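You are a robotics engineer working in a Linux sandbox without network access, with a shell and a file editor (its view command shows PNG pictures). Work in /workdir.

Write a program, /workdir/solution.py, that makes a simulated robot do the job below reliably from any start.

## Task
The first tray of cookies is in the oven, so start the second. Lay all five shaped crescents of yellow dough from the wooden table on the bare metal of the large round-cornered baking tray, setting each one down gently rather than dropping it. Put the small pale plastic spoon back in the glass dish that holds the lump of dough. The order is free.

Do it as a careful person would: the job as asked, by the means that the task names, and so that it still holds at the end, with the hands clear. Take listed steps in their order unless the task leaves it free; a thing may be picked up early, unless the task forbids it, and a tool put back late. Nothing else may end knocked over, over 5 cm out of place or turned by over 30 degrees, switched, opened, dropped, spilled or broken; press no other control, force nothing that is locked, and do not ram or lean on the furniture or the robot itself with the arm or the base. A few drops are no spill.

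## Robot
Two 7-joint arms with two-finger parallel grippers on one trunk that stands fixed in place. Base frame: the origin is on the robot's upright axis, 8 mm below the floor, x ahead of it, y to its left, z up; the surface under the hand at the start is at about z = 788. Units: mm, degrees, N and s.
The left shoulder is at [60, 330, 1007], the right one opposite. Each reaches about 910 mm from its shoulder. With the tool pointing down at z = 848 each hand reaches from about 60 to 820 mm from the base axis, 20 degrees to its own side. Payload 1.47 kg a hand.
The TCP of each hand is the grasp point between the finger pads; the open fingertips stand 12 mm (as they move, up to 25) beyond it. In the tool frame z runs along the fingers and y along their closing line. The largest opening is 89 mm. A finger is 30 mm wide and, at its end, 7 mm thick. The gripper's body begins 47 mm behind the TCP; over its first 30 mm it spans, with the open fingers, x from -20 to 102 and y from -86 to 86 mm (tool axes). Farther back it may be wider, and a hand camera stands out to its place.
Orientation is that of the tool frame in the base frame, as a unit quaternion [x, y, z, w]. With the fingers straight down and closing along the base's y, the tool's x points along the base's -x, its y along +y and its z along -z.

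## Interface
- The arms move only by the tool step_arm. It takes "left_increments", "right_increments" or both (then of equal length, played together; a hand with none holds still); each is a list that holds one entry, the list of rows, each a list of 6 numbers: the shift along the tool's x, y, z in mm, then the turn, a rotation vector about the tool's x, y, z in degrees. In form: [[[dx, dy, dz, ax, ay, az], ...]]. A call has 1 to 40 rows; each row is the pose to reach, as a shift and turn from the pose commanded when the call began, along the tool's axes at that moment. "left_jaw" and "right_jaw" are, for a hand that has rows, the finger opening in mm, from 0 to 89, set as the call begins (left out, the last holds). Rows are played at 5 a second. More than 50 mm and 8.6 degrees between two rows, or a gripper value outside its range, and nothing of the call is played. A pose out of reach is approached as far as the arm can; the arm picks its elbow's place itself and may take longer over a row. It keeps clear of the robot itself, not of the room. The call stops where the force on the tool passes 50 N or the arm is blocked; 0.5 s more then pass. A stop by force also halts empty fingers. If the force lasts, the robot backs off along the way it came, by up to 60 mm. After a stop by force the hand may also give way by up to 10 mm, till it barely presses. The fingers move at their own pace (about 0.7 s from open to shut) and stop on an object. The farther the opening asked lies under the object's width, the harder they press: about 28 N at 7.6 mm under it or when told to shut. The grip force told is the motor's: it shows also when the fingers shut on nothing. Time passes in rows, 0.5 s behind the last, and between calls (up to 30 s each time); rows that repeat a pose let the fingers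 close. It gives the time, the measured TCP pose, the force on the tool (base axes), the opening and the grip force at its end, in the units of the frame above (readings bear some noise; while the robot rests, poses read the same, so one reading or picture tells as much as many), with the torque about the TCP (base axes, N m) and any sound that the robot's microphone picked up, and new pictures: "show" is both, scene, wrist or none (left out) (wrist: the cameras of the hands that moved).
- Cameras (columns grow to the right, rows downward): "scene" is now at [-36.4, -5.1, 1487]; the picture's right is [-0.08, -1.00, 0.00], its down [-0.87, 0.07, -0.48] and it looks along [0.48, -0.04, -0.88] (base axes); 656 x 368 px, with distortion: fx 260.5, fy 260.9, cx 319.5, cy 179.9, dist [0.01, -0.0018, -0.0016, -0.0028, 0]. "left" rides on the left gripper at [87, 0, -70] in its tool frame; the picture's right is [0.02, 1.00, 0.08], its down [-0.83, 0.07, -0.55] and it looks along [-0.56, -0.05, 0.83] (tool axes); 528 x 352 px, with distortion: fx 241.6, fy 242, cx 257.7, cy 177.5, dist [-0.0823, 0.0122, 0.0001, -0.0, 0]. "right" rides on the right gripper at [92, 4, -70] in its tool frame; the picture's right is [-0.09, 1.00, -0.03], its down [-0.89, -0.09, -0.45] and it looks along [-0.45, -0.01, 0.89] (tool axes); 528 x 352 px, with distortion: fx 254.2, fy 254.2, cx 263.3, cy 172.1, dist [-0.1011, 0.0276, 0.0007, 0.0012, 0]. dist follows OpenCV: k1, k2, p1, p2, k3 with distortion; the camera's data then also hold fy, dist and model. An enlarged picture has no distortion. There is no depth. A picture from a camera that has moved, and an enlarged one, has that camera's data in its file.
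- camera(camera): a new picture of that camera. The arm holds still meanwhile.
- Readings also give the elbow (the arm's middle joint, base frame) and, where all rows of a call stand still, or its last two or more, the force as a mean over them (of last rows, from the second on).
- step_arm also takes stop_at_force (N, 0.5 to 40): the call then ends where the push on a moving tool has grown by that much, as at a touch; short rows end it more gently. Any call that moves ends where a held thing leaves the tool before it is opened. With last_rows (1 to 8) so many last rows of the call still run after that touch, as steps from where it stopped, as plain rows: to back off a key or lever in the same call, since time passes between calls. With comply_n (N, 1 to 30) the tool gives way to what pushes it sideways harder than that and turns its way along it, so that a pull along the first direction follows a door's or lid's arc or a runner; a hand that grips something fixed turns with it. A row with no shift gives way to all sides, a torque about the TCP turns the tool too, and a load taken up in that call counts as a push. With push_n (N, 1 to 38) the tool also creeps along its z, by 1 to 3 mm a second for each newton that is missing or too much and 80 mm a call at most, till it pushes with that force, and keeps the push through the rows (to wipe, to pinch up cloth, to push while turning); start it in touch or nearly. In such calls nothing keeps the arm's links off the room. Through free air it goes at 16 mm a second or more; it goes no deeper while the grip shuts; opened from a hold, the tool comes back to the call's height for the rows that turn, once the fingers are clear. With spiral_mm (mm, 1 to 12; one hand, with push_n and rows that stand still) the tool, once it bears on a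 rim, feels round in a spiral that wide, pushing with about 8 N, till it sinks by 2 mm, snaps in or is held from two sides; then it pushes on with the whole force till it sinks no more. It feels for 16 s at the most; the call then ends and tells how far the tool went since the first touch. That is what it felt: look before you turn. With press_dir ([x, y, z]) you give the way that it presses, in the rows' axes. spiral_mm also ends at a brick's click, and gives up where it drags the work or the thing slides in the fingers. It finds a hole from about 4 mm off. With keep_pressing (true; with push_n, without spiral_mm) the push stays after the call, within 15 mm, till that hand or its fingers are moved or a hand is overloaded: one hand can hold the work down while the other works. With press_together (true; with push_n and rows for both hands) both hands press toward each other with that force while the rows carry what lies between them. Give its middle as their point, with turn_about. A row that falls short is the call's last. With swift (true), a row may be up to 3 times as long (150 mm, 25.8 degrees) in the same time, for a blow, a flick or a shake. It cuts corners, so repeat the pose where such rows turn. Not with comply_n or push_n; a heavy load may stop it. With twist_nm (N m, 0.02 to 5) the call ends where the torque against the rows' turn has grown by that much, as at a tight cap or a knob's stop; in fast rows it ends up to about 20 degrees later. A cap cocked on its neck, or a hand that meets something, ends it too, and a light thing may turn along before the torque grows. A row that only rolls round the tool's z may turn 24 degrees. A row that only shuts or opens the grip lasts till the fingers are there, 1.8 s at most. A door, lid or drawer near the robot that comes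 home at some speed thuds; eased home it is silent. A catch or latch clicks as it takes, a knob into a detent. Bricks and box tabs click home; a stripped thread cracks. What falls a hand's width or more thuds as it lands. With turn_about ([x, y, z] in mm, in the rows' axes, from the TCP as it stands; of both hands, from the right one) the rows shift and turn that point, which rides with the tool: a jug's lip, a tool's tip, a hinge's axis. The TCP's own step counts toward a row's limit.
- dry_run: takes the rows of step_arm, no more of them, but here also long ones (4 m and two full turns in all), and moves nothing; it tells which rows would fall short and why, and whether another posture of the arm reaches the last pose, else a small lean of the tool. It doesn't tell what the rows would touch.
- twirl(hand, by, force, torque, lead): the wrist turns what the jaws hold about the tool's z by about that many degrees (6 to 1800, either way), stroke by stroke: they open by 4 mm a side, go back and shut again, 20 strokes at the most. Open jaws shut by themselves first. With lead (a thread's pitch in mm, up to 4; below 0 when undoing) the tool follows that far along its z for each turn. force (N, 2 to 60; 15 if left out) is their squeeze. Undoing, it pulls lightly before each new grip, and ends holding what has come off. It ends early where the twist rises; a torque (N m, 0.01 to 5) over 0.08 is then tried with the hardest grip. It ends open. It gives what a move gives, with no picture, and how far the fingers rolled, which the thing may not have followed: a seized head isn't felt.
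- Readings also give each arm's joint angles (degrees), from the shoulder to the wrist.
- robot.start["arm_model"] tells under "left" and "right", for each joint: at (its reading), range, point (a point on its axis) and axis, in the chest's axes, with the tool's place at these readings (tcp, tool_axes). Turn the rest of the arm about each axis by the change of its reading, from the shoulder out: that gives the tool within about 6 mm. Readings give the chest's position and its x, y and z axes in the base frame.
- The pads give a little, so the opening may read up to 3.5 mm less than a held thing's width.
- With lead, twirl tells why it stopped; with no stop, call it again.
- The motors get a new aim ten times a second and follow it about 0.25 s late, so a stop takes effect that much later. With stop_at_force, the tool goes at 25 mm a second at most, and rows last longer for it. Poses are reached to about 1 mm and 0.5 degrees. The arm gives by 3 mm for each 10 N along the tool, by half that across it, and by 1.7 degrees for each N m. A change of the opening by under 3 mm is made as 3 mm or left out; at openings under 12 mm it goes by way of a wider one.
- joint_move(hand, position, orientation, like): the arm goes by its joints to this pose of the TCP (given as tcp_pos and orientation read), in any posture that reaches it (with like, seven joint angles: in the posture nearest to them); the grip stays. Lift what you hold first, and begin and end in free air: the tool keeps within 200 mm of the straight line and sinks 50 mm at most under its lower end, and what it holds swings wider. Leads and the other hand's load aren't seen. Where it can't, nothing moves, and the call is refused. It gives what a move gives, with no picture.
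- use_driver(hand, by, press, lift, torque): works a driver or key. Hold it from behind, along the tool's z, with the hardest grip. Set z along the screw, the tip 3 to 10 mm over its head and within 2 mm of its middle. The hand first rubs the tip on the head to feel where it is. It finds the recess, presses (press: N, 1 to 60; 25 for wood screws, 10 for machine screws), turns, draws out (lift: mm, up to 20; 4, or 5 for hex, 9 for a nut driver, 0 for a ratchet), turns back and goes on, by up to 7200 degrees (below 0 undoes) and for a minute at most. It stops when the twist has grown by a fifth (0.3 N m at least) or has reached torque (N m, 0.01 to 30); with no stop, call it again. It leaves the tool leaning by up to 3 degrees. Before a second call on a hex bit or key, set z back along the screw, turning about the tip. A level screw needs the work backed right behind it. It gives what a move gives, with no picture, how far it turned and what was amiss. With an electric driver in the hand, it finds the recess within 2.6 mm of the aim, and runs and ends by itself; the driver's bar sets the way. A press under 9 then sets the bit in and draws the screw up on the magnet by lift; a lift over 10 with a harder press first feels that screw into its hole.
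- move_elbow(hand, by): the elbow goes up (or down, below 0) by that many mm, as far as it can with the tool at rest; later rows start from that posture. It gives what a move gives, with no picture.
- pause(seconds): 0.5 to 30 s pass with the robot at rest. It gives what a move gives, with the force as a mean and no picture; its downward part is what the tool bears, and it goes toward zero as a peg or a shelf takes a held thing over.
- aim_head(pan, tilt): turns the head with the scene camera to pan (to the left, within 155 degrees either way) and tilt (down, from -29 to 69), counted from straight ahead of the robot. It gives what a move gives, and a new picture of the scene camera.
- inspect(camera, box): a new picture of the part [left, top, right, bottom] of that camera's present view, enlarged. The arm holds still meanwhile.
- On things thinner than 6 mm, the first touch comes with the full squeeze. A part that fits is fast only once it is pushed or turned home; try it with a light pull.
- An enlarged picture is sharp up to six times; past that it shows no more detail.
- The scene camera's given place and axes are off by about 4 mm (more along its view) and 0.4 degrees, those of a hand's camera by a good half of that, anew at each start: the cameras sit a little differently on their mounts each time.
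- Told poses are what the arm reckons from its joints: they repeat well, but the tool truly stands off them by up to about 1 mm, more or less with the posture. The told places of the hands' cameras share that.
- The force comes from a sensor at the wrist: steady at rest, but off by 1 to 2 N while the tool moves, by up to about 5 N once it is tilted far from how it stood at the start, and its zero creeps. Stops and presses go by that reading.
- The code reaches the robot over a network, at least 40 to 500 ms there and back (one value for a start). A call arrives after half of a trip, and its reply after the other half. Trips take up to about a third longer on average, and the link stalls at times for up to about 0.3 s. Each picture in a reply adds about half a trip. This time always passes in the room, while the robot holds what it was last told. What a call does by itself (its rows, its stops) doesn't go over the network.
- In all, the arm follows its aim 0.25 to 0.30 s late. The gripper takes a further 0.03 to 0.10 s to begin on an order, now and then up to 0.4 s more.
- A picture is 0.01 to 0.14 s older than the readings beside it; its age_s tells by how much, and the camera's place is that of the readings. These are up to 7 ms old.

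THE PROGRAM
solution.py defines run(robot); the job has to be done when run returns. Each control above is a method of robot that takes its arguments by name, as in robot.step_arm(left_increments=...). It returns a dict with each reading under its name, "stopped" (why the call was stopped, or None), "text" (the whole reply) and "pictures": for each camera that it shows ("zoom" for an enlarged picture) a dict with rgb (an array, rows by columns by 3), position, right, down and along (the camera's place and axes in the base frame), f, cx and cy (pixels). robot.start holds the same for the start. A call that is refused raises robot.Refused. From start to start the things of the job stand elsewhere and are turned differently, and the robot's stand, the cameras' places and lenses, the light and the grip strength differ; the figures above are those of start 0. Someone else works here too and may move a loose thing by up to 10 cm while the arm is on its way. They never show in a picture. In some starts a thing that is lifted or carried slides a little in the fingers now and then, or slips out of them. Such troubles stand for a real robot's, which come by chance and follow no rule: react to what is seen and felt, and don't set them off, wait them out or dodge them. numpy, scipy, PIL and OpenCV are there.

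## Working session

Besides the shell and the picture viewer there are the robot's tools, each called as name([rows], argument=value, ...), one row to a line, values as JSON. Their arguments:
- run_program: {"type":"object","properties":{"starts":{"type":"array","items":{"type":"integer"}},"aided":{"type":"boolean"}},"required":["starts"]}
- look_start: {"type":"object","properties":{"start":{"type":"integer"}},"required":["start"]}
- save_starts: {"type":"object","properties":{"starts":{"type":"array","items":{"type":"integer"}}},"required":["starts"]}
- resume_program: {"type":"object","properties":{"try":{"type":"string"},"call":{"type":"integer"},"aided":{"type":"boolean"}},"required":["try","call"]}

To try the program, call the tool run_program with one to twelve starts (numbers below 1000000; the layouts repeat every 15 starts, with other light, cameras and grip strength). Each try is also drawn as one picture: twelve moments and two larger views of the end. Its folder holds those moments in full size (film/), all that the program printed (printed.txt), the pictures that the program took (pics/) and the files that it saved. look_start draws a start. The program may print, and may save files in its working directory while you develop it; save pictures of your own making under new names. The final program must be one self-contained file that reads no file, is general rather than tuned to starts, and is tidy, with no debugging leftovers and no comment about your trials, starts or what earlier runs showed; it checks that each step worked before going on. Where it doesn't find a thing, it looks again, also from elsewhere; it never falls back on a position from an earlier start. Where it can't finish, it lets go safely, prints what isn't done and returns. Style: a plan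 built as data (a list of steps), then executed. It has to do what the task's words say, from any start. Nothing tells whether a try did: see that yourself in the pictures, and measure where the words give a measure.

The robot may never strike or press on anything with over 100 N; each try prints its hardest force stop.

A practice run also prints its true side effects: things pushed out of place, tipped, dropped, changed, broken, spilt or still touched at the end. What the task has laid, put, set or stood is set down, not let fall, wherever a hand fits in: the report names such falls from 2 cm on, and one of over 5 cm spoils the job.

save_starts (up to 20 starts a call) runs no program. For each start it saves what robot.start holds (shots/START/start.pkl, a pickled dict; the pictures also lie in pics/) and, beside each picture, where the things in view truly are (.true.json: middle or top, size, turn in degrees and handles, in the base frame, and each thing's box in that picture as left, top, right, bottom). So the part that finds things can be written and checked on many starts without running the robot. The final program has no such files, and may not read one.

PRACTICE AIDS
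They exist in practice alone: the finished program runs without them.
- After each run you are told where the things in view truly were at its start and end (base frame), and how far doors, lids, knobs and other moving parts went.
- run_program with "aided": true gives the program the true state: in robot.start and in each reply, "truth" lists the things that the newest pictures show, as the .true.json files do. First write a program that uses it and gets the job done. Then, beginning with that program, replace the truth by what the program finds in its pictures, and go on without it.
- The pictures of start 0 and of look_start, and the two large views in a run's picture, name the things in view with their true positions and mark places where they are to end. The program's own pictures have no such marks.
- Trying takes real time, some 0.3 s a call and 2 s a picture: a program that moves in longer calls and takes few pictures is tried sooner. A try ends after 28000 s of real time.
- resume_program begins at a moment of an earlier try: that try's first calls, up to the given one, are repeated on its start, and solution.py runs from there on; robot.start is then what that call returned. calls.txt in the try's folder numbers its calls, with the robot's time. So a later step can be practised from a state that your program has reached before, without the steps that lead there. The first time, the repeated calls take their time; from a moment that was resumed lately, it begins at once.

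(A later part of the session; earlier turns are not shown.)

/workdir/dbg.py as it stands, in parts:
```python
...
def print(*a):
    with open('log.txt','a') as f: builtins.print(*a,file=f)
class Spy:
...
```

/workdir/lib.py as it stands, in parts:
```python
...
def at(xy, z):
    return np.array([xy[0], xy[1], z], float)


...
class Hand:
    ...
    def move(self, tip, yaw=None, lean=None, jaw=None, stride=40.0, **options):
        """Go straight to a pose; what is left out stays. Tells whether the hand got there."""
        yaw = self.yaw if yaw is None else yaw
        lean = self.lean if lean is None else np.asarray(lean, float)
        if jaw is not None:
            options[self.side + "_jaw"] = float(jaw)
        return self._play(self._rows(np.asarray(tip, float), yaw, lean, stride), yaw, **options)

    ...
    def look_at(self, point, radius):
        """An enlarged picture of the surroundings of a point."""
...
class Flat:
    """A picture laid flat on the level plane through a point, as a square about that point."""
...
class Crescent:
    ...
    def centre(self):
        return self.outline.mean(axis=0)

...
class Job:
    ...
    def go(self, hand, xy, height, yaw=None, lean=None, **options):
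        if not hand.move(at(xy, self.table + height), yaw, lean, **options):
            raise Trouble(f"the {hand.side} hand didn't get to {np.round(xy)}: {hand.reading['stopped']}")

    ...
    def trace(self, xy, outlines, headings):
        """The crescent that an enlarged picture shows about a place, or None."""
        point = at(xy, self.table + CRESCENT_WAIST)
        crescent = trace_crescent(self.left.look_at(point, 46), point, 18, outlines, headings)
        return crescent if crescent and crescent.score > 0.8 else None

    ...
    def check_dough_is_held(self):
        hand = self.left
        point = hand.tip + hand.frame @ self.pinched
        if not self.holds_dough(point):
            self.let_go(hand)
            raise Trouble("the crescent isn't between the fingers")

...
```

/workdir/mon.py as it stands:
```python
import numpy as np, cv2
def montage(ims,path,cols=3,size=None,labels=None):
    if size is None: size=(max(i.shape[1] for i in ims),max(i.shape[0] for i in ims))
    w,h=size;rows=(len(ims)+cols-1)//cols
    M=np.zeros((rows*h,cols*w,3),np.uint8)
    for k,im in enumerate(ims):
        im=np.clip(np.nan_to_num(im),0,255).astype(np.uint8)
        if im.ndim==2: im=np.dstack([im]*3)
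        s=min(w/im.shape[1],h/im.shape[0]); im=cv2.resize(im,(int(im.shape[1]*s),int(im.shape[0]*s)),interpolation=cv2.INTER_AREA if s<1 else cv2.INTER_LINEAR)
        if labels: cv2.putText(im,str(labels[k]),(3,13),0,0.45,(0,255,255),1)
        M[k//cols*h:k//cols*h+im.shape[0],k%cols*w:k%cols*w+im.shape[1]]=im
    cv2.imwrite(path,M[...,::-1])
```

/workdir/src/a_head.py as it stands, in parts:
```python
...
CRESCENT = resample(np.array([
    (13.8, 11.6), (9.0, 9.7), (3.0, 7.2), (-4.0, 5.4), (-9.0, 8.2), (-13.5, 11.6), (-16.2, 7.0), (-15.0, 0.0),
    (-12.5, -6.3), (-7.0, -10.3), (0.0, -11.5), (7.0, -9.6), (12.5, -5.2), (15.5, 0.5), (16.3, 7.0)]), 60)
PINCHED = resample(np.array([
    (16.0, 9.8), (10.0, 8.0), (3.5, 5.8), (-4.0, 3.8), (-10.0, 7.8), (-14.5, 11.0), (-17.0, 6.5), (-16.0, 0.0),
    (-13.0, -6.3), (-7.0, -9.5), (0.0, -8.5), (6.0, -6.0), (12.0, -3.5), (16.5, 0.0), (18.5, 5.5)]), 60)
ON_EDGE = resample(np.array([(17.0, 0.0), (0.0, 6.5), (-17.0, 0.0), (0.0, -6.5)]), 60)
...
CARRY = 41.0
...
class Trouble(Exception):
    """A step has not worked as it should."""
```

View /workdir/v/m0.png

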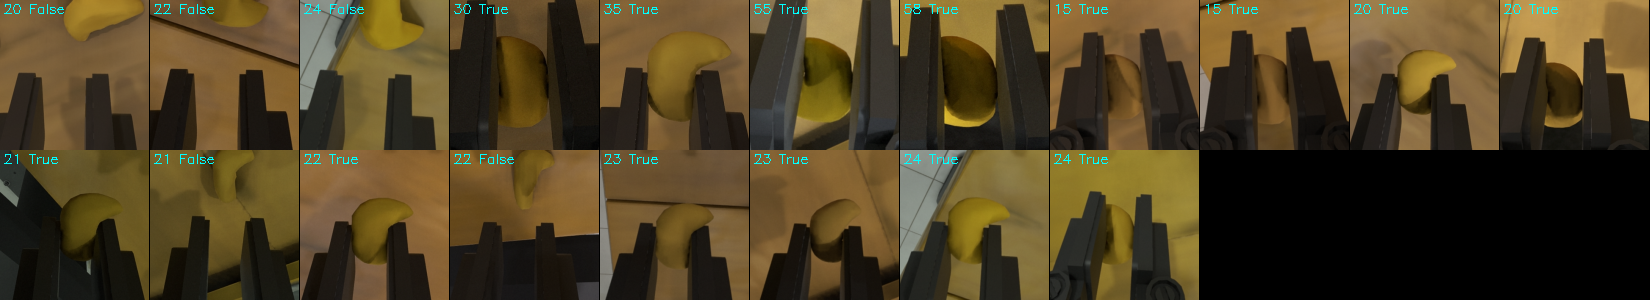

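```bash
cd /workdir && wc -l src/*.py && cat src/a_head.py src/b_hand.py
```

```text
   62 src/a_head.py
  173 src/b_hand.py
  231 src/c_see.py
  357 src/d_job.py
  823 total
"""Lay the five dough crescents on the baking tray and put the spoon back in the glass dish.

Things are found in pictures that are laid flat on the table's plane. The cue is how
yellow a place is: dough most, then wood, then glass over wood, and metal or plastic least.
Heights are found by touch. Units are mm, degrees and N, in the base frame.
"""
from contextlib import suppress
from dataclasses import dataclass
from itertools import product
from typing import Callable, Optional

import cv2
import numpy as np
from scipy.ndimage import gaussian_filter1d, maximum_filter
from scipy.signal import resample
from scipy.spatial.transform import Rotation

# The robot.
SHOULDERS = {"left": np.array([60.0, 330.0, 1007.0]), "right": np.array([60.0, -330.0, 1007.0])}
STRETCH = 640.0         # shoulder to wrist, with the arm nearly straight
WRIST_ASIDE = 76.0      # the wrist's distance from the tool's axis
WRIST_BEHIND = 273.0    # the wrist's distance behind the fingertips
TIP = 25.5              # the nearly shut fingertips stand this far beyond the TCP
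PAD_WIDTH = 30.0
WIDE_OPEN = 89.0
CAMERA_LEAN = 30.0      # with the fingers leaning ahead so far, the hand's camera looks down
TOUCH_FORCE = 3.5

# The things, roughly.
TABLE_MIDDLE = np.array([560.0, -100.0])
TABLE_HEIGHT = 785.0
TRAY_LENGTH, TRAY_WIDTH, TRAY_HEIGHT, TRAY_FLOOR = 600.0, 400.0, 30.0, 3.0
DISH_RADIUS, DISH_HEIGHT = 114.0, 43.0
CRESCENTS = 5
CRESCENT_WAIST = 6.0    # the height at which a crescent is widest

# Outlines, anticlockwise: a crescent lying flat, one whose limb was pinched, one on edge, half a spoon.
CRESCENT = resample(np.array([
    (13.8, 11.6), (9.0, 9.7), (3.0, 7.2), (-4.0, 5.4), (-9.0, 8.2), (-13.5, 11.6), (-16.2, 7.0), (-15.0, 0.0),
    (-12.5, -6.3), (-7.0, -10.3), (0.0, -11.5), (7.0, -9.6), (12.5, -5.2), (15.5, 0.5), (16.3, 7.0)]), 60)
PINCHED = resample(np.array([
    (16.0, 9.8), (10.0, 8.0), (3.5, 5.8), (-4.0, 3.8), (-10.0, 7.8), (-14.5, 11.0), (-17.0, 6.5), (-16.0, 0.0),
    (-13.0, -6.3), (-7.0, -9.5), (0.0, -8.5), (6.0, -6.0), (12.0, -3.5), (16.5, 0.0), (18.5, 5.5)]), 60)
ON_EDGE = resample(np.array([(17.0, 0.0), (0.0, 6.5), (-17.0, 0.0), (0.0, -6.5)]), 60)
SPOON_SIDE = np.array([(66, 2), (62, 7), (55, 11.5), (46, 13.5), (37, 11), (30, 6), (24, 3.7),
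                       (0, 4.7), (-30, 6), (-64, 8), (-66, 5)])

# Where the hands' cameras look from, in turn: x, y and the height over the table.
LEFT_VIEWS = [(560, 270, 450), (400, 300, 340), (720, 260, 320), (450, 100, 400), (560, 430, 360)]
RIGHT_VIEWS = [(560, -450, 480), (370, -490, 430), (700, -450, 430), (400, -280, 450), (480, -680, 450)]

# The handling.
SLOTS = [(along, across) for across in (60, -10) for along in (95, 30, -35, -100, -165)]    # on the tray
HOVER = 55.0            # heights of the fingertips over the table
CARRY = 41.0
SQUEEZE = 3.0           # the dough is soft: more than this flattens it
LEAST_OPENING = 12.5
TRIES = 6


class Trouble(Exception):
    """A step has not worked as it should."""

class Trouble(Exception):
    """A step has not worked as it should."""


# ---------------------------------------------------------------- geometry

def unit(heading):
    return np.array([np.cos(np.radians(heading)), np.sin(np.radians(heading))])


def heading_of(vector):
    return float(np.degrees(np.arctan2(vector[1], vector[0])))


def axes(heading):
    """The columns are the directions along and across a heading."""
    return np.column_stack([unit(heading), unit(heading + 90)])


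def at(xy, z):
    return np.array([xy[0], xy[1], z], float)


def distance(a, b):
    return float(np.hypot(a[0] - b[0], a[1] - b[1]))


def tool_axes(yaw, lean):
    """Fingers down with the camera toward yaw, then leant by the level vector lean."""
    leaning = Rotation.from_rotvec([lean[1], -lean[0], 0.0], degrees=True)
    return (leaning * Rotation.from_euler("xz", [180.0, yaw], degrees=True)).as_matrix()


def project(picture, points):
    """The pixels at which points of the base frame appear."""
    rays = np.asarray(points, float) - picture["position"]
    depth = np.maximum(rays @ picture["along"], 1.0)
    x = np.clip(rays @ picture["right"] / depth, -2.0, 2.0)
    y = np.clip(rays @ picture["down"] / depth, -1.5, 1.5)
    k1, k2, p1, p2, k3 = picture.get("dist", np.zeros(5))
    r2 = x * x + y * y
    gain = 1 + r2 * (k1 + r2 * (k2 + r2 * k3))
    u = x * gain + 2 * p1 * x * y + p2 * (r2 + 2 * x * x)
    v = y * gain + 2 * p2 * x * y + p1 * (r2 + 2 * y * y)
    return np.stack([picture["f"] * u + picture["cx"],
                     picture.get("fy", picture["f"]) * v + picture["cy"]], axis=-1)


# ---------------------------------------------------------------- the hands

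class Hand:
    """One arm with its camera. A pose is the fingertips' place, a yaw and a lean."""

    def __init__(self, robot, side):
        self.robot, self.side = robot, side
        self.shoulder = SHOULDERS[side]
        self.tcp, self.frame = self._measured(robot.start)
        self.lean = np.zeros(2)
        # The yaw is counted on from the side on which the last joint has room to turn.
        roll = robot.start[side + "_joint angles"][6] * robot.start["arm_model"][side]["axis"][6][2]
        self.yaw = roll + (heading_of(self.frame[:, 0]) - roll + 180) % 360 - 180
        # The camera's data in the tool's axes, from the fingertips.
        picture = robot.start["pictures"][side]
        self.camera = {**picture, **{name: picture[name] @ self.frame for name in ("right", "down", "along")},
                       "position": (picture["position"] - self.tip) @ self.frame}
        self.camera_error = np.zeros(3)
        self.reading = robot.start

    def _measured(self, reply):
        return (np.array(reply[self.side + "_tcp_pos"], float),
                Rotation.from_quat(reply[self.side + "_orientation"]).as_matrix())

    @property
    def tip(self):
        return self.tcp + TIP * self.frame[:, 2]

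    @property
    def opening(self):
        return self.reading[self.side + "_width"]

    def lean_for(self, tip):
        """The least outward lean with which the fingertips reach a place."""
        out = np.asarray(tip) - self.shoulder
        for angle in np.arange(0.0, 30.0, 0.5):
            cos, sin = unit(angle)
            wrist = (np.hypot(out[0], out[1]) - WRIST_BEHIND * sin - WRIST_ASIDE * cos,
                     out[2] + WRIST_BEHIND * cos - WRIST_ASIDE * sin)
            if np.hypot(*wrist) <= STRETCH:
                break
        return angle * unit(heading_of(out))

    def yaw_along(self, heading, place):
        """The one of the two yaws along a line that has the camera away from the shoulder."""
        outward = heading_of(np.asarray(place)[:2] - self.shoulder[:2])
        return outward + (heading - outward + 90) % 180 - 90

    def _rows(self, tip, yaw, lean, stride):
        turn = np.hypot(yaw - self.yaw, np.linalg.norm(lean - self.lean))
        count = int(np.clip(np.ceil(max(np.linalg.norm(tip - self.tip) / stride, turn / 7.5)), 1, 40))
        rows = []
        for part in np.arange(1, count + 1) / count:
            frame = tool_axes(self.yaw + part * (yaw - self.yaw), self.lean + part * (lean - self.lean))
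            tcp = self.tip + part * (tip - self.tip) - TIP * frame[:, 2]
            turn = Rotation.from_matrix(self.frame.T @ frame).as_rotvec(degrees=True)
            rows.append([*(self.frame.T @ (tcp - self.tcp)).tolist(), *turn.tolist()])
        return rows

    def _play(self, rows, yaw, **options):
        """Play rows and keep track of the pose. Tells whether the last row was reached."""
        self.reading = self.robot.step_arm(**{self.side + "_increments": [rows]}, **options)
        aim = self.tcp + self.frame @ rows[-1][:3]
        aim_frame = self.frame @ Rotation.from_rotvec(rows[-1][3:], degrees=True).as_matrix()
        tcp, frame = self._measured(self.reading)
        twist = Rotation.from_matrix(frame @ aim_frame.T).as_rotvec(degrees=True)
        reached = not self.reading["stopped"] and np.linalg.norm(tcp - aim) < 5 and np.linalg.norm(twist) < 3
        # Readings scatter about the commanded pose, so they only nudge the reckoning.
        trust = 0.3 if reached else 1.0
        self.tcp = aim + trust * (tcp - aim)
        self.frame = Rotation.from_rotvec(trust * twist, degrees=True).as_matrix() @ aim_frame
        fingers = self.frame[:, 2]
        self.lean = np.degrees(np.arccos(min(1.0, -fingers[2]))) * unit(heading_of(fingers))
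        self.yaw = yaw - heading_of(tool_axes(yaw, self.lean).T @ self.frame[:, 0])
        return reached

    def move(self, tip, yaw=None, lean=None, jaw=None, stride=40.0, **options):
        """Go straight to a pose; what is left out stays. Tells whether the hand got there."""
        yaw = self.yaw if yaw is None else yaw
        lean = self.lean if lean is None else np.asarray(lean, float)
        if jaw is not None:
            options[self.side + "_jaw"] = float(jaw)
        return self._play(self._rows(np.asarray(tip, float), yaw, lean, stride), yaw, **options)

    def set_jaw(self, opening):
        self._play([[0.0] * 6], self.yaw, **{self.side + "_jaw": float(opening)})

    def feel_down(self, xy, lowest):
        """Sink slowly till something is touched. Gives the fingertips' height there, or None."""
        self.move(at(xy, lowest), stride=1.5, stop_at_force=TOUCH_FORCE)
        return self.tip[2] if self.reading["stopped"] else None

    def _corrected(self, picture):
        return {**picture, "position": picture["position"] - self.frame @ self.camera_error}

    def look(self):
        """The picture from where the hand stands."""
        return self._corrected(self.robot.camera(camera=self.side)["pictures"][self.side])

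    def look_at(self, point, radius):
        """An enlarged picture of the surroundings of a point."""
        size = np.array(self.camera["rgb"].shape[1::-1])
        ring = np.array([point + at(radius * unit(angle), 0) for angle in range(0, 360, 30)])
        pixels = project(self.camera, (ring - self.tip) @ self.frame)
        low = np.clip(pixels.min(axis=0), 0, size - 24)
        high = np.clip(pixels.max(axis=0), low + 24, size)
        reply = self.robot.inspect(camera=self.side, box=[int(v) for v in (*low, *high)])
        return self._corrected(reply["pictures"]["zoom"])

    def aim_down(self, place, lean=CAMERA_LEAN):
        """Bring the camera to a place in free air, looking down."""
        self.move(place - tool_axes(0.0, [lean, 0.0]) @ self.camera["position"], 0.0, [lean, 0.0], WIDE_OPEN)
        self._unwind()

    def _unwind(self):
        """The upper arm twists little by little, which would run the shoulder into its stop."""
        joints = self.reading[self.side + "_joint angles"]
        if abs(joints[2]) > 35:
            with suppress(self.robot.Refused):
                self.reading = self.robot.joint_move(
                    hand=self.side, position=self.tcp.tolist(),
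                    orientation=Rotation.from_matrix(self.frame).as_quat().tolist(),
                    like=[joints[0] + joints[2], joints[1], 0.0, joints[3], 0.0, *joints[5:]])
                self.tcp, self.frame = self._measured(self.reading)
```

```bash
cd /workdir && cat src/c_see.py
```

```text
# ---------------------------------------------------------------- seeing

YELLOW_WEIGHTS = (0.0, 1.5)     # in some light the dough is no yellower than the wood
PALE_WEIGHT = -10.0


def grid(half, step):
    offsets = step * np.arange(-round(half / step), round(half / step) + 1)
    return np.stack(np.meshgrid(offsets, offsets), axis=-1)


class Flat:
    """A picture laid flat on the level plane through a point, as a square about that point."""

    def __init__(self, picture, point, half, step):
        self.step = step
        self.xy = point[:2] + grid(half, step)
        pixels = project(picture, np.insert(self.xy, 2, point[2], axis=2)).astype(np.float32)
        smooth = cv2.GaussianBlur(picture["rgb"].astype(np.float32), (0, 0), 0.7)
        self.rgb = cv2.GaussianBlur(cv2.remap(smooth, pixels, None, cv2.INTER_LINEAR), (0, 0), 1.0)
        self.yellow = (self.rgb[..., 1] - self.rgb[..., 2]) / (self.rgb[..., 1] + 8)

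    def disc(self, diameter):
        size = 2 * round(diameter / self.step / 2) + 1
        return cv2.getStructuringElement(cv2.MORPH_ELLIPSE, (size, size))

    def edges(self, weight, faint):
        """Arrows toward what is brighter and, by weight, yellower; of unit length unless the slope is faint."""
        cue = np.log(self.rgb[..., :2].mean(axis=-1) + 8) + weight * self.yellow
        slope = np.stack(np.gradient(cue, self.step)[::-1], axis=-1)
        return slope / np.sqrt((slope ** 2).sum(axis=-1, keepdims=True) + faint ** 2)

    def sample(self, values, xy):
        return cv2.remap(values, np.float32((xy - self.xy[0, 0]) / self.step), None, cv2.INTER_LINEAR)

    def patches(self, level, least_area, most_area):
        """The places covered by each patch of such a size that is yellower than level."""
        mask = cv2.morphologyEx(np.uint8(self.yellow > level), cv2.MORPH_OPEN, self.disc(6))
        _, labels, stats, _ = cv2.connectedComponentsWithStats(mask)
        areas = stats[:, cv2.CC_STAT_AREA] * self.step ** 2
        return [self.xy[labels == label] for label in range(1, len(areas)) if least_area < areas[label] < most_area]


@dataclass
class Fit:
    """Where a shape lies, and how well it fits there."""
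    centre: np.ndarray
    heading: float
    score: float

    def local(self, xy):
        return (xy - self.centre) @ axes(self.heading)

    def place(self, along, across):
        return self.centre + axes(self.heading) @ [along, across]


def fit_shape(flat, cue, shape, reach, headings):
    """Fit a shape, given as pairs of regions: in each pair the cue is to be higher in the first."""
    fits = []
    for heading in headings:
        along, across = np.moveaxis(grid(reach, flat.step) @ axes(heading), -1, 0)
        kernels = [np.float32(high / high.sum() - low / low.sum()) for high, low in shape(along, across)]
        score = np.min([cv2.filter2D(cue, -1, kernel, borderType=cv2.BORDER_CONSTANT) for kernel in kernels], axis=0)
        fits.append(Fit(flat.xy.reshape(-1, 2)[score.argmax()], float(heading), float(score.max())))
    return max(fits, key=lambda fit: fit.score)


def beyond_tray(along, across):
    """How far outside the tray's rim a place lies; below 0 inside."""
    return np.maximum(abs(along) - TRAY_LENGTH / 2, abs(across) - TRAY_WIDTH / 2)


def tray_in(picture, table):
    """The tray is a grey rectangle with wood round most of it."""
    def shape(along, across):
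        out = beyond_tray(along, across)
        around = (out > 0) & (out < 50)
        return [(around, out < 0), (around, (out < 0) & (out > -50))]

    flat = Flat(picture, at(TABLE_MIDDLE, table + TRAY_HEIGHT), 800, 8.0)
    rough = fit_shape(flat, flat.yellow, shape, 440, np.arange(-90, 90, 3))
    flat = Flat(picture, at(rough.centre, table + TRAY_HEIGHT), 460, 3.0)
    return fit_shape(flat, flat.yellow, shape, 440, rough.heading + np.arange(-2, 2.5, 0.5))


def spoon_in(flat, headings):
    """The spoon is a pale bar with a bowl at its front. One side is enough: it may lie along the table's edge."""
    end, neck = 66, 28

    def left_side(along, across):
        out = np.maximum(abs(along) - end, across - np.interp(along, *SPOON_SIDE[::-1].T))
        inside, around = (across >= 0) & (out < 0), (across >= 0) & (out >= 0) & (out < 9)
        tail, waist, bowl = along < -neck, abs(along) <= neck, along > neck
        bulge = bowl & inside & (across > 5)
        return [(tail & inside, around & (along < -end) & (across < 7)), (tail & inside, tail & around),
                (waist & inside, waist & around), (bulge, waist & around), (bulge, bowl & around)]

    def right_side(along, across):
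        return left_side(along, -across)

    ground = np.median(flat.yellow[flat.yellow >= 0.5 * np.percentile(flat.yellow, 98)])
    pale = np.clip((0.85 * ground - flat.yellow) / (0.25 * ground), 0, 1)
    return max((fit_shape(flat, pale, side, end + 15, headings) for side in (left_side, right_side)),
               key=lambda fit: fit.score)


def dish_in(picture, near, table):
    """The dish is a ring that is paler inside than outside. Its heading points from the lump to the free side."""
    flat = Flat(picture, at(near, table + DISH_HEIGHT), 2 * DISH_RADIUS + 15, 1.5)
    edges = flat.edges(PALE_WEIGHT, 0.03)
    circle = DISH_RADIUS * unit(np.arange(0, 360, 3)).T
    rim = max((fit for size in np.arange(0.92, 1.085, 0.01) for fit in match_outline(flat, edges, size * circle, [0])),
              key=lambda fit: fit.score)
    within = np.linalg.norm(flat.xy - rim.centre, axis=-1) < 0.9 * DISH_RADIUS
    level = np.percentile(flat.yellow[within], [45, 88]).mean()
    lump = cv2.morphologyEx((within & (flat.yellow > level)).astype(np.uint8), cv2.MORPH_OPEN, flat.disc(18))
    reach = ((flat.xy[lump > 0] - rim.centre) @ unit(np.arange(360))).max(axis=0, initial=-DISH_RADIUS)
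    return Fit(rim.centre, float(reach.argmin()), rim.score if lump.any() else 0.0)


def dishes_in(picture, point, table):
    """The rings round all patches of the lump's size."""
    flat = Flat(picture, at(point, table + 30), 400, 2.0)
    lumps = []
    for level in np.arange(0.3, 0.9, 0.03):
        for patch in flat.patches(level, 9000, 17000):
            if all(distance(patch.mean(axis=0), lump) > 40 for lump in lumps):
                lumps.append(patch.mean(axis=0))
    return [dish for lump in lumps if distance((dish := dish_in(picture, lump, table)).centre, lump) < 60]


def inward(outline):
    """The inward normals of an outline that runs anticlockwise."""
    way = np.roll(outline, -1, axis=0) - np.roll(outline, 1, axis=0)
    return way @ axes(90).T / np.linalg.norm(way, axis=1, keepdims=True)


def match_outline(flat, edges, outline, headings, allowed=True):
    """The allowed places where edges run along an outline, the best first."""
    size, margin = len(edges), int(np.linalg.norm(outline, axis=1).max() / flat.step) + 1
    padded = np.pad(np.moveaxis(edges, -1, 0), ((0, 0), (margin, margin), (margin, margin)))
    scores = np.zeros((len(headings), size, size), np.float32)
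    for score, heading in zip(scores, headings):
        turned = outline @ axes(heading).T
        for (column, row), normal in zip(np.rint(turned / flat.step).astype(int) + margin, np.float32(inward(turned))):
            window = padded[:, row:row + size, column:column + size]
            score += normal[0] * window[0] + normal[1] * window[1]
    best = scores.max(axis=0) / len(outline) * allowed
    peaks = np.argwhere((best == maximum_filter(best, int(36 / flat.step))) & (best > 0))
    fits = [Fit(flat.xy[row, column], headings[scores[:, row, column].argmax()], best[row, column])
            for row, column in peaks]
    return sorted(fits, key=lambda fit: -fit.score)


def spoon_lies_in(dish, picture, table):
    """Whether the spoon's outline shows well within the dish's rim."""
    flat = Flat(picture, at(dish.centre, table + 20), DISH_RADIUS + 30, 1.2)
    corners = np.vstack([SPOON_SIDE, SPOON_SIDE[::-1] * [1, -1]])
    outline = np.linspace(corners, np.roll(corners, -1, axis=0), 3, endpoint=False, axis=1).reshape(-1, 2)
    within = np.linalg.norm(flat.xy - dish.centre, axis=-1) < 0.7 * DISH_RADIUS
    fits = [fit for size in (0.94, 1.0, 1.06)
            for fit in match_outline(flat, flat.edges(PALE_WEIGHT, 0.1), size * outline, np.arange(0, 360, 2), within)]
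    return max((fit.score for fit in fits), default=0.0) > 0.6


def likely_crescents(picture, point, table):
    """The places in a whole picture that are worth a closer look, the likeliest first."""
    flat = Flat(picture, at(point, table + CRESCENT_WAIST), 360, 1.3)
    yellow = cv2.erode(flat.yellow, flat.disc(10)) > 0.3
    fits = []
    for weight, outline in product(YELLOW_WEIGHTS, (CRESCENT, PINCHED)):
        fits += match_outline(flat, flat.edges(weight, 0.01), outline[::2], np.arange(0, 360, 10), yellow)
    places = []
    for fit in sorted(fits, key=lambda fit: -fit.score):
        if fit.score > 0.6 and all(distance(fit.centre, place) > 20 for place in places):
            places.append(fit.centre)
    return places


@dataclass
class Crescent:
    outline: np.ndarray
    score: float

    @property
    def centre(self):
        return self.outline.mean(axis=0)

    @property
    def thin_heading(self):
        """The direction in which it is narrowest."""
        return np.ptp(self.outline @ unit(np.arange(180)), axis=0).argmin()

    @property
    def on_edge(self):
        return np.ptp(self.outline @ unit(self.thin_heading)) < 16.5

    @property
    def hollow(self):
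        """The longer limb's horn, the deepest point between the horns, and the other horn."""
        corners = np.sort(cv2.convexHull(np.float32(self.outline), returnPoints=False)[:, 0])
        first, last = max(zip(corners, np.roll(corners, -1)), key=lambda ends: distance(*self.outline[list(ends)]))
        side = np.roll(self.outline, -first, axis=0)[:(last - first) % len(self.outline) + 1]
        notch = side[np.argmax(side @ unit(heading_of(side[-1] - side[0]) + 90))]
        short, long = sorted((side[0], side[-1]), key=lambda horn: distance(horn, notch))
        return long, notch, short


def trace_crescent(picture, point, within, outlines, headings):
    """Lay outlines on the edges near a point and let them cling to these. Gives the best, or None."""
    coarse, fine = (Flat(picture, point, within + 24, step) for step in (0.8, 0.4))
    allowed = (np.linalg.norm(coarse.xy - point[:2], axis=-1) < within) & (coarse.yellow > 0.3)
    shifts = np.arange(-2, 2.1, 0.2)
    traced = []
    for weight in YELLOW_WEIGHTS:
        rough, strong, faint = coarse.edges(weight, 0.02), fine.edges(weight, 0.15), fine.edges(weight, 0.02)
        for model in outlines:
            model = model - model.mean(axis=0)
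            for fit in match_outline(coarse, rough, model, headings, allowed)[:1]:
                outline = fit.centre + model @ axes(fit.heading).T
                for _ in range(3):
                    normals = inward(outline)[:, None]
                    pull = (fine.sample(strong, outline[:, None] + shifts[:, None] * normals) * normals).sum(axis=-1)
                    shift = shifts[np.argmax(gaussian_filter1d(pull, 2, axis=0, mode="wrap") - 0.03 * shifts ** 2, axis=1)]
                    outline = outline + gaussian_filter1d(shift[:, None] * normals[:, 0], 2, axis=0, mode="wrap")
                clinging = (fine.sample(faint, outline[None])[0] * inward(outline)).sum(axis=-1).mean()
                traced.append(Crescent(outline, (fit.score + 2 * clinging) / 3))
    return max(traced, key=lambda crescent: crescent.score, default=None)
```

```bash
cd /workdir && cat src/d_job.py; cat dbg.py; cat dd.py
```

```text
# ---------------------------------------------------------------- the job

class Grip:
    """How the fingers take a crescent, with their pads along a heading and abreast of a point."""

    def __init__(self, crescent, point, heading):
        along, across = ((crescent.outline - point) @ axes(heading)).T
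        between = abs(along) < PAD_WIDTH / 2
        self.heading = heading
        self.width = float(np.ptp(across[between]))
        self.centre = point + (across[between].min() + self.width / 2) * unit(heading + 90)
        self.dough = self.centre + along[between].mean() * unit(heading)


def grips_on(crescent):
    """The grips, each with a handicap. The limb is best: a horn pressed against a pad tends to cling to it."""
    long, notch, short = crescent.hollow
    limb = heading_of(long - notch)
    grips = [(0, Grip(crescent, notch + (PAD_WIDTH / 2 + 0.5) * unit(limb), limb)),
             (6, Grip(crescent, crescent.centre, heading_of(long - short)))]
    return [(handicap + 5 * max(LEAST_OPENING + 2 - grip.width, 0), grip) for handicap, grip in grips]


def footprint(centre, heading, opening):
    """Places that the fingers take up."""
    return centre + (grid(0.5, 0.125).reshape(-1, 2) * [PAD_WIDTH, opening + 20]) @ axes(heading).T


class Job:
    """What is known of the table, and the actions and checks from which the plan is made."""

    def __init__(self, robot):
        self.robot = robot
        self.left, self.right = Hand(robot, "left"), Hand(robot, "right")
        self.table = TABLE_HEIGHT
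        self.tray = self.dish = self.spoon = None
        self.crescent = self.grip = None    # the crescent that is next, and how it is taken
        self.pinched = None                 # where its dough sits, in the tool's axes
        self.laid = []                      # the places of the crescents on the tray
        self.taken_from = {}                # for a hand that holds something, the way to put it back

    # Moves that all steps share.

    def view(self, hand, x, y, height):
        hand.aim_down(at([x, y], self.table + height))
        return hand.look()

    def go(self, hand, xy, height, yaw=None, lean=None, **options):
        if not hand.move(at(xy, self.table + height), yaw, lean, **options):
            raise Trouble(f"the {hand.side} hand didn't get to {np.round(xy)}: {hand.reading['stopped']}")

    def hover(self, hand, xy, yaw=None, **options):
        self.go(hand, xy, HOVER, yaw, hand.lean_for(at(xy, self.table + HOVER)), **options)

    def touch(self, hand, xy, lowest, highest):
        """Feel for a surface expected between two heights over the table, and stay just off it."""
        self.go(hand, xy, highest, stride=8, stop_at_force=TOUCH_FORCE)
        z = hand.feel_down(xy, self.table + lowest)
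        if z is None:
            raise Trouble(f"the {hand.side} hand felt nothing under it")
        hand.move(at(xy, z + 0.8))
        return z

    def let_go(self, hand):
        hand.set_jaw(hand.opening + 13)
        self.taken_from.pop(hand, None)
        hand.move(at(hand.tip, max(self.table + HOVER, hand.tip[2] + 15)), stride=5)

    def withdraw(self):
        """Set down what is held, and take both hands up and out of the head's view."""
        for hand, (x, y, height) in ((self.right, RIGHT_VIEWS[0]), (self.left, LEFT_VIEWS[0])):
            if hand in self.taken_from:
                above, yaw, lean = self.taken_from[hand]
                hand.move(at(hand.tip, above[2]), stride=10)
                hand.move(above, yaw, lean, stride=25)
                hand.feel_down(hand.tip, self.table - 4)
                self.let_go(hand)
            if hand.tip[2] < self.table + 130:
                inward_by = 50 * unit(heading_of(hand.shoulder - hand.tip))
                hand.move(at(hand.tip, max(self.table + HOVER, hand.tip[2])), stride=10)
                hand.move(at(hand.tip[:2] + inward_by, self.table + 140))
            hand.aim_down(at([x, y], self.table + height))

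    # The tray.

    def tray_pictures(self):
        if self.tray:
            yield self.view(self.left, *self.tray.place(10, 100), 500)
        yield self.robot.aim_head(pan=-8, tilt=55)["pictures"]["scene"]
        for view in LEFT_VIEWS:
            yield self.view(self.left, *view)

    def find_tray(self):
        """Find the tray, and the crescents that lie on its floor."""
        for picture in self.tray_pictures():
            tray = tray_in(picture, self.table)
            if tray.score > 0.12:
                flat = Flat(picture, at(tray.centre, self.table + TRAY_FLOOR + CRESCENT_WAIST), 360, 1.5)
                metal = np.median(flat.yellow[beyond_tray(*tray.local(flat.xy).T).T < -25])
                places = [patch.mean(axis=0) for patch in flat.patches(metal + 0.22, 200, 1000)]
                self.tray, self.laid = tray, [xy for xy in places if beyond_tray(*tray.local(xy)) < -25]
                return
        raise Trouble("the tray wasn't found")

    def count_laid(self):
        self.find_tray()
        return len(self.laid)

    def free_slot(self):
        """The first place on the tray that is free and in easy reach."""
        slots = [self.tray.place(*slot) for slot in SLOTS]
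        return min(slots, key=lambda xy: (any(distance(xy, laid) < 50 for laid in self.laid),
                                          np.linalg.norm(self.left.lean_for(at(xy, self.table + HOVER)))))

    def feel_table_height(self):
        spot = self.free_slot()
        self.go(self.left, spot, 70, 0.0, self.left.lean_for(at(spot, self.table + 70)), jaw=25)
        self.table = self.touch(self.left, spot, -35, 25) - TRAY_FLOOR
        self.go(self.left, spot, HOVER)

    # The crescents.

    def trace(self, xy, outlines, headings):
        """The crescent that an enlarged picture shows about a place, or None."""
        point = at(xy, self.table + CRESCENT_WAIST)
        crescent = trace_crescent(self.left.look_at(point, 46), point, 18, outlines, headings)
        return crescent if crescent and crescent.score > 0.8 else None

    def trace_from_above(self, xy):
        lean = np.interp(distance(xy, self.left.shoulder), [350, 600], [15, CAMERA_LEAN])
        self.left.aim_down(at(xy, self.table + 340), lean)
        outlines = [0.93 * CRESCENT, CRESCENT, 1.07 * CRESCENT, PINCHED, PINCHED[::-1] * [-1, 1], ON_EDGE]
        return self.trace(xy, outlines, np.arange(0, 360, 5))

    def crescent_shift(self):
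        """How far the chosen crescent seems to lie from where it was traced."""
        seen = self.trace(self.crescent.centre, [self.crescent.outline], np.arange(-30, 31, 5))
        if seen is None or np.ptp(seen.outline - self.crescent.outline, axis=0).max() > 9:
            raise Trouble("the crescent no longer lies as it did")
        return seen.centre - self.crescent.centre

    def room_for(self, fingers, others):
        """The gap between the fingers and the tray's rim or other crescents."""
        gaps = [np.linalg.norm(fingers - xy, axis=1).min() - 14 for xy in others]
        return min([abs(beyond_tray(*self.tray.local(fingers).T) + 10).min() - 10, *gaps])

    def choose_crescent(self):
        """Find a crescent that isn't laid yet, and a grip on it that leaves the fingers room."""
        for view in LEFT_VIEWS:
            places = [xy for xy in likely_crescents(self.view(self.left, *view), view, self.table)
                      if all(distance(xy, laid) > 25 for laid in self.laid) and distance(xy, self.left.shoulder) < 840]
            missing = max(CRESCENTS - len(self.laid), 1)
            choices = []
            for xy in places[:missing + 3]:
                crescent = self.trace_from_above(xy)
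                if crescent and crescent.on_edge:
                    self.topple(crescent)
                    raise Trouble("a crescent stood on edge")
                others = [other for other in places[:missing] if other is not xy] + self.laid
                for handicap, grip in grips_on(crescent) if crescent else []:
                    room = self.room_for(footprint(grip.centre, grip.heading, grip.width + 9), others)
                    choices.append((handicap + max(3 - room, 0), crescent, grip))
                if any(cost == 0 for cost, _, _ in choices):
                    break
            if choices:
                _, self.crescent, self.grip = min(choices, key=lambda choice: choice[0])
                return
        raise Trouble("no crescent was found on the table")

    def true_up_camera(self):
        """Seen from opposite yaws, a crescent seems to shift by twice the camera's error."""
        hand = self.left
        shifts = []
        for yaw in (-90, 90):
            self.hover(hand, self.crescent.centre, yaw, jaw=55)
            shifts.append(self.crescent_shift())
        if distance(*shifts) > 18:
            raise Trouble("the crescent moved between two looks")
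        hand.camera_error += at((shifts[1] - shifts[0]) / 2, 0) @ hand.frame

    def check_dough_is_held(self):
        hand = self.left
        point = hand.tip + hand.frame @ self.pinched
        if not self.holds_dough(point):
            self.let_go(hand)
            raise Trouble("the crescent isn't between the fingers")

    def take_crescent(self):
        hand, grip = self.left, self.grip
        self.hover(hand, self.crescent.centre, hand.yaw_along(grip.heading, grip.centre), jaw=55)
        xy = grip.centre + self.crescent_shift()
        self.hover(hand, xy, jaw=grip.width + 9)
        self.touch(hand, xy, -5, 16)
        hand.set_jaw(max(grip.width - SQUEEZE, LEAST_OPENING))
        self.taken_from[hand] = at(xy, self.table + CARRY), hand.yaw, hand.lean
        self.pinched = at(grip.dough - grip.centre, CRESCENT_WAIST) @ hand.frame
        hand.move(at(xy, self.table + CARRY), stride=8)
        self.check_dough_is_held()

    def lay_crescent(self):
        """The hand swings about the shoulder with its lean, so that the crescent stays level."""
        hand, slot = self.left, self.free_slot()
        swing = heading_of(slot - hand.shoulder[:2]) - heading_of(hand.tip - hand.shoulder)
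        xy = slot + axes(swing) @ (self.grip.centre - self.crescent.centre)
        lean = max(axes(swing) @ hand.lean, hand.lean_for(at(xy, self.table + HOVER)), key=np.linalg.norm)
        hand.move(at(xy, self.table + CARRY), hand.yaw + swing, lean, stride=25)
        self.check_dough_is_held()
        self.touch(hand, xy, TRAY_FLOOR - 6, TRAY_FLOOR + 9)
        self.let_go(hand)

    def topple(self, crescent):
        """Lay a crescent that stands on edge flat, with a stroke that passes over one that lies."""
        hand, xy = self.left, crescent.centre
        way = unit(crescent.thin_heading)
        way *= np.copysign(1, way @ (self.tray.centre - xy))
        height = 14 + (TRAY_FLOOR if beyond_tray(*self.tray.local(xy)) < 0 else 0)
        self.hover(hand, xy - 22 * way, hand.yaw_along(heading_of(way) + 90, xy), jaw=2)
        self.crescent = crescent
        self.go(hand, xy - 22 * way, height, stride=8, stop_at_force=TOUCH_FORCE)
        hand.move(at(xy + 2 * way, self.table + height), stride=4, stop_at_force=TOUCH_FORCE)
        self.go(hand, hand.tip, HOVER, stride=10)

    def lay_all_flat(self):
        for xy in self.laid:
            crescent = self.trace_from_above(xy)
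            if crescent and crescent.on_edge:
                self.topple(crescent)
                raise Trouble("a crescent stood on edge")

    # The spoon.

    def find_dish(self):
        for view in RIGHT_VIEWS:
            dishes = dishes_in(self.view(self.right, *view), view, self.table)
            dish = max(dishes, key=lambda fit: fit.score, default=None)
            if dish and dish.score > 0.42:
                self.dish = dish
                return
        raise Trouble("the glass dish wasn't found")

    def spoon_is_in_dish(self):
        self.find_dish()
        self.right.aim_down(at(self.dish.centre - [50, 0], self.table + 420))
        picture = self.right.look_at(at(self.dish.centre, self.table + DISH_HEIGHT), DISH_RADIUS + 25)
        return spoon_lies_in(self.dish, picture, self.table)

    def spoon_near(self, guess, picture):
        """The spoon as a closer picture shows it, or None."""
        spoon = spoon_in(Flat(picture, at(guess.centre, self.table + 4), 100, 1.0), guess.heading + np.arange(-10, 11, 2))
        return spoon if spoon.score > 0.62 else None

    def find_spoon(self):
        for view in RIGHT_VIEWS:
            flat = Flat(self.view(self.right, *view), at(view, self.table + 4), 400, 2.5)
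            guess = spoon_in(flat, np.arange(0, 360, 5))
            self.spoon = self.spoon_near(guess, self.right.look_at(at(guess.centre, self.table), 100))
            if self.spoon and distance(self.spoon.centre, self.dish.centre) > 0.7 * DISH_RADIUS:
                return
        raise Trouble("the spoon wasn't found")

    def check_spoon_is_held(self):
        if not 5.5 < self.right.opening < 30:
            self.let_go(self.right)
            raise Trouble("the spoon isn't between the fingers")

    def take_spoon(self):
        hand, guess = self.right, self.spoon
        self.hover(hand, guess.centre, hand.yaw_along(guess.heading, guess.centre))
        picture = hand.look()
        spoon = self.spoon_near(guess, picture)
        if spoon is None:
            raise Trouble("the spoon no longer lies as it did")
        # At the table's edge the fingers close a little toward the wood, so as not to push the spoon off.
        flat = Flat(picture, at(spoon.centre, self.table), 30, 2.0)
        wood = flat.yellow > 0.6 * np.percentile(flat.yellow, 90)
        inland = flat.xy[wood].mean(axis=0) - spoon.centre
        xy = spoon.centre + 0.2 * inland
        self.hover(hand, xy, hand.yaw + spoon.heading - guess.heading, jaw=30)
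        self.touch(hand, xy, -6, 14)
        hand.set_jaw(3)
        self.taken_from[hand] = at(xy + 2 * inland, self.table + HOVER), hand.yaw, hand.lean
        hand.move(at(xy + 2 * inland, self.table + HOVER), stride=12)
        self.check_spoon_is_held()

    def bring_spoon_over_dish(self):
        hand = self.right
        for _ in range(3):
            xy = self.dish.place(48, 0)
            tip = at(xy, self.table + HOVER)
            reached = hand.move(tip, hand.yaw_along(self.dish.heading + 90, xy), hand.lean_for(tip), stride=25)
            self.check_spoon_is_held()
            dish = dish_in(hand.look(), self.dish.centre, self.table)
            if not reached or dish.score < 0.22:
                break
            if distance(dish.centre, self.dish.centre) < 15:
                return
            self.dish = dish
        raise Trouble("the dish isn't under the spoon")

    def lay_spoon(self):
        self.touch(self.right, self.right.tip[:2], 0, DISH_HEIGHT - 3)
        self.let_go(self.right)


# ---------------------------------------------------------------- the plan

@dataclass
class Step:
    name: str
    actions: list                       # each raises Trouble where it sees that it hasn't worked
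    is_done: Optional[Callable] = None  # a look at the outcome; a step without one is done by its actions
    needs: tuple = ()
    done: bool = False


def make_plan(job):
    height = Step("find the tray and feel how high it stands", [job.withdraw, job.find_tray, job.feel_table_height])
    camera = Step("true up the left hand's camera", [job.choose_crescent, job.true_up_camera], needs=(height,))
    crescents = []
    for number in range(1, CRESCENTS + 1):
        crescents.append(Step(f"lay crescent {number} on the tray",
                              [job.choose_crescent, job.take_crescent, job.lay_crescent],
                              lambda number=number: job.count_laid() >= number, needs=(height, *crescents)))
    flat = Step("see that the crescents lie flat", [job.find_tray, job.lay_all_flat, job.withdraw], needs=(*crescents,))
    spoon = Step("put the spoon in the glass dish",
                 [job.find_spoon, job.take_spoon, job.bring_spoon_over_dish, job.lay_spoon, job.withdraw],
                 job.spoon_is_in_dish, needs=(height,))
    return [height, camera, *crescents, flat, spoon]


def carry_out(step, job):
    """Work at a step till it is seen to be done. Tells whether it is."""
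    for tries_left in range(TRIES, -1, -1):
        try:
            if step.is_done() if step.is_done else step.done:
                return True
            for action in step.actions if tries_left else []:
                action()
            step.done = True
        except (Trouble, job.robot.Refused) as trouble:
            print(f"{step.name}: {trouble}")
            with suppress(job.robot.Refused):
                job.withdraw()
    return False


def run(robot):
    job = Job(robot)
    plan = make_plan(job)
    # The second pass sees that all still holds, and takes up what was left.
    for step in plan + plan:
        step.done = all(needed.done for needed in step.needs) and carry_out(step, job)
    job.withdraw()
    left_undone = [step.name for step in plan if not step.done]
    print("Not done: " + "; ".join(left_undone) if left_undone else "All done.")

# ---- debug harness
import builtins,pickle,sys,traceback
def print(*a):
    with open('log.txt','a') as f: builtins.print(*a,file=f)
class Spy:
    def __init__(s,r): s.r=r;s.start=r.start;s.Refused=r.Refused;s.D=[];s.job=None;s.truth=[];s.tag=None
    def __getattr__(s,n):
        def f(**k):
            o=getattr(s.r,n)(**k)
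            if o.get('stopped') and 'feel_down' not in [x.name for x in traceback.extract_stack()]: print('STOP',o['stopped'][:150])
            for c,p in (o.get('pictures') or {}).items():
                st=[x.name for x in traceback.extract_stack()][:-1];s.truth=o.get('truth',[])
                h=getattr(s.job,k.get('camera','left'),s.job.left)
                s.D.append(dict(stack=st[-5:],cam=k.get('camera',c),zoom=c=='zoom',p=dict(p),truth=s.truth,z0=s.job.table,tip=h.tip,frame=h.frame,w=h.opening,clock=o.get('clock'),tag=s.tag))
            return o
        return f
from lib import *
import pickle,glob,os,sys
from mon import montage
def last(): return sorted(os.listdir('runs'))[-1][:3]
def data(pat): return [(f.split('/')[1],pickle.load(open(f,'rb'))) for f in sorted(glob.glob(f'runs/{pat}/data.pkl'))]
def things(d,n): return np.array([t['centre'] for t in d['truth'] if n in t['name']]).reshape(-1,3)
```

```bash
cd /workdir && python - <<'E'
import re
p='src/d_job.py';s=open(p).read()
old=s[s.index("    def check_dough_is_held"):s.index("    def take_crescent")]
s=s.replace(old,"")
s=s.replace("""        hand.move(at(xy, self.table + CARRY), stride=8)
        self.check_dough_is_held()
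""","""        hand.move(at(xy, self.table + CARRY), stride=8)
        if self.trace(self.crescent.centre, [self.crescent.outline, *LYING], np.arange(0, 360, 5), within=10):
            raise Trouble("the crescent has stayed on the table")
""")
s=s.replace("""        hand.move(at(xy, self.table + CARRY), hand.yaw + swing, lean, stride=25)
        self.check_dough_is_held()
""","""        reached = hand.move(at(xy, self.table + CARRY), hand.yaw + swing, lean, stride=25)
        dough = hand.tip + hand.frame @ self.pinched
        if not reached or np.median(Flat(hand.look_at(dough, 40), dough, 3, 0.5).yellow) < 0.3:
            raise Trouble("the crescent hasn't come over the tray")
""")
s=s.replace("""    def trace(self, xy, outlines, headings):""","""    def trace(self, xy, outlines, headings, within=18):""")
s=s.replace("point, 18, outlines, headings)","point, within, outlines, headings)")
s=s.replace("""        outlines = [0.93 * CRESCENT, CRESCENT, 1.07 * CRESCENT, PINCHED, PINCHED[::-1] * [-1, 1], ON_EDGE]
        return self.trace(xy, outlines, np.arange(0, 360, 5))""","""        return self.trace(xy, [*LYING, ON_EDGE], np.arange(0, 360, 5))""")
s=s.replace("        self.crescent = crescent\n        self.go(hand, xy - 22","        self.go(hand, xy - 22")
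open(p,'w').write(s)
p='src/a_head.py';s=open(p).read()
s=s.replace("ON_EDGE = ","LYING = [0.93 * CRESCENT, CRESCENT, 1.07 * CRESCENT, PINCHED, PINCHED[::-1] * [-1, 1]]\nON_EDGE = ")
s=s[:s.index("\n\nclass Trouble")]+"\n"
open(p,'w').write(s)
E
cat > spy.py <<'E'

_Job=Job
def _wrap(cls,name):
    f=getattr(cls,name)
    def g(self,*a,**k):
        try:
            r=f(self,*a,**k)
        finally:
            pass
        extra=''
        if name=='choose_crescent': extra=f'c={self.crescent.centre.round(1)} s={self.crescent.score:.2f} w={self.grip.width:.1f}'
        if name=='take_crescent': extra=f'open={self.left.opening}'
        if name=='true_up_camera': extra=f'err={self.left.camera_error.round(1)}'
        if name=='feel_table_height': extra=f'z={self.table:.1f}'
        if name=='find_spoon': extra=f'{self.spoon}'
        if name=='take_spoon': extra=f'open={self.right.opening}'
        print(f'  [{max(self.left.reading["clock"],self.right.reading["clock"]):.0f}]',name,'' if r is None else r,extra)
        return r
    setattr(cls,name,g)
for _n in 'count_laid feel_table_height choose_crescent true_up_camera take_crescent lay_crescent topple spoon_is_in_dish find_spoon take_spoon bring_spoon_over_dish lay_spoon'.split(): _wrap(Job,_n)
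_run=run
def run(robot):
    global Job
    R=Spy(robot)
    def mk(r):
        R.job=_Job(r);return R.job
    Job=mk
    try: _run(R)
    except Exception: print(traceback.format_exc())
    finally: pickle.dump(R.D,open('data.pkl','wb'))
E
cat > build.sh <<'E'
cat src/[a-d]_*.py > lib.py
if [ "$1" = final ]; then cp lib.py solution.py; else cat lib.py dbg.py spy.py > solution.py; fi
python -c "import solution"
E
sh build.sh; head -70 lib.py | tail -15
```

```text
CARRY = 41.0
SQUEEZE = 3.0           # the dough is soft: more than this flattens it
LEAST_OPENING = 12.5
TRIES = 6


class Trouble(Exception):
    """A step has not worked as it should."""


# ---------------------------------------------------------------- geometry

def unit(heading):
    return np.array([np.cos(np.radians(heading)), np.sin(np.radians(heading))])
```

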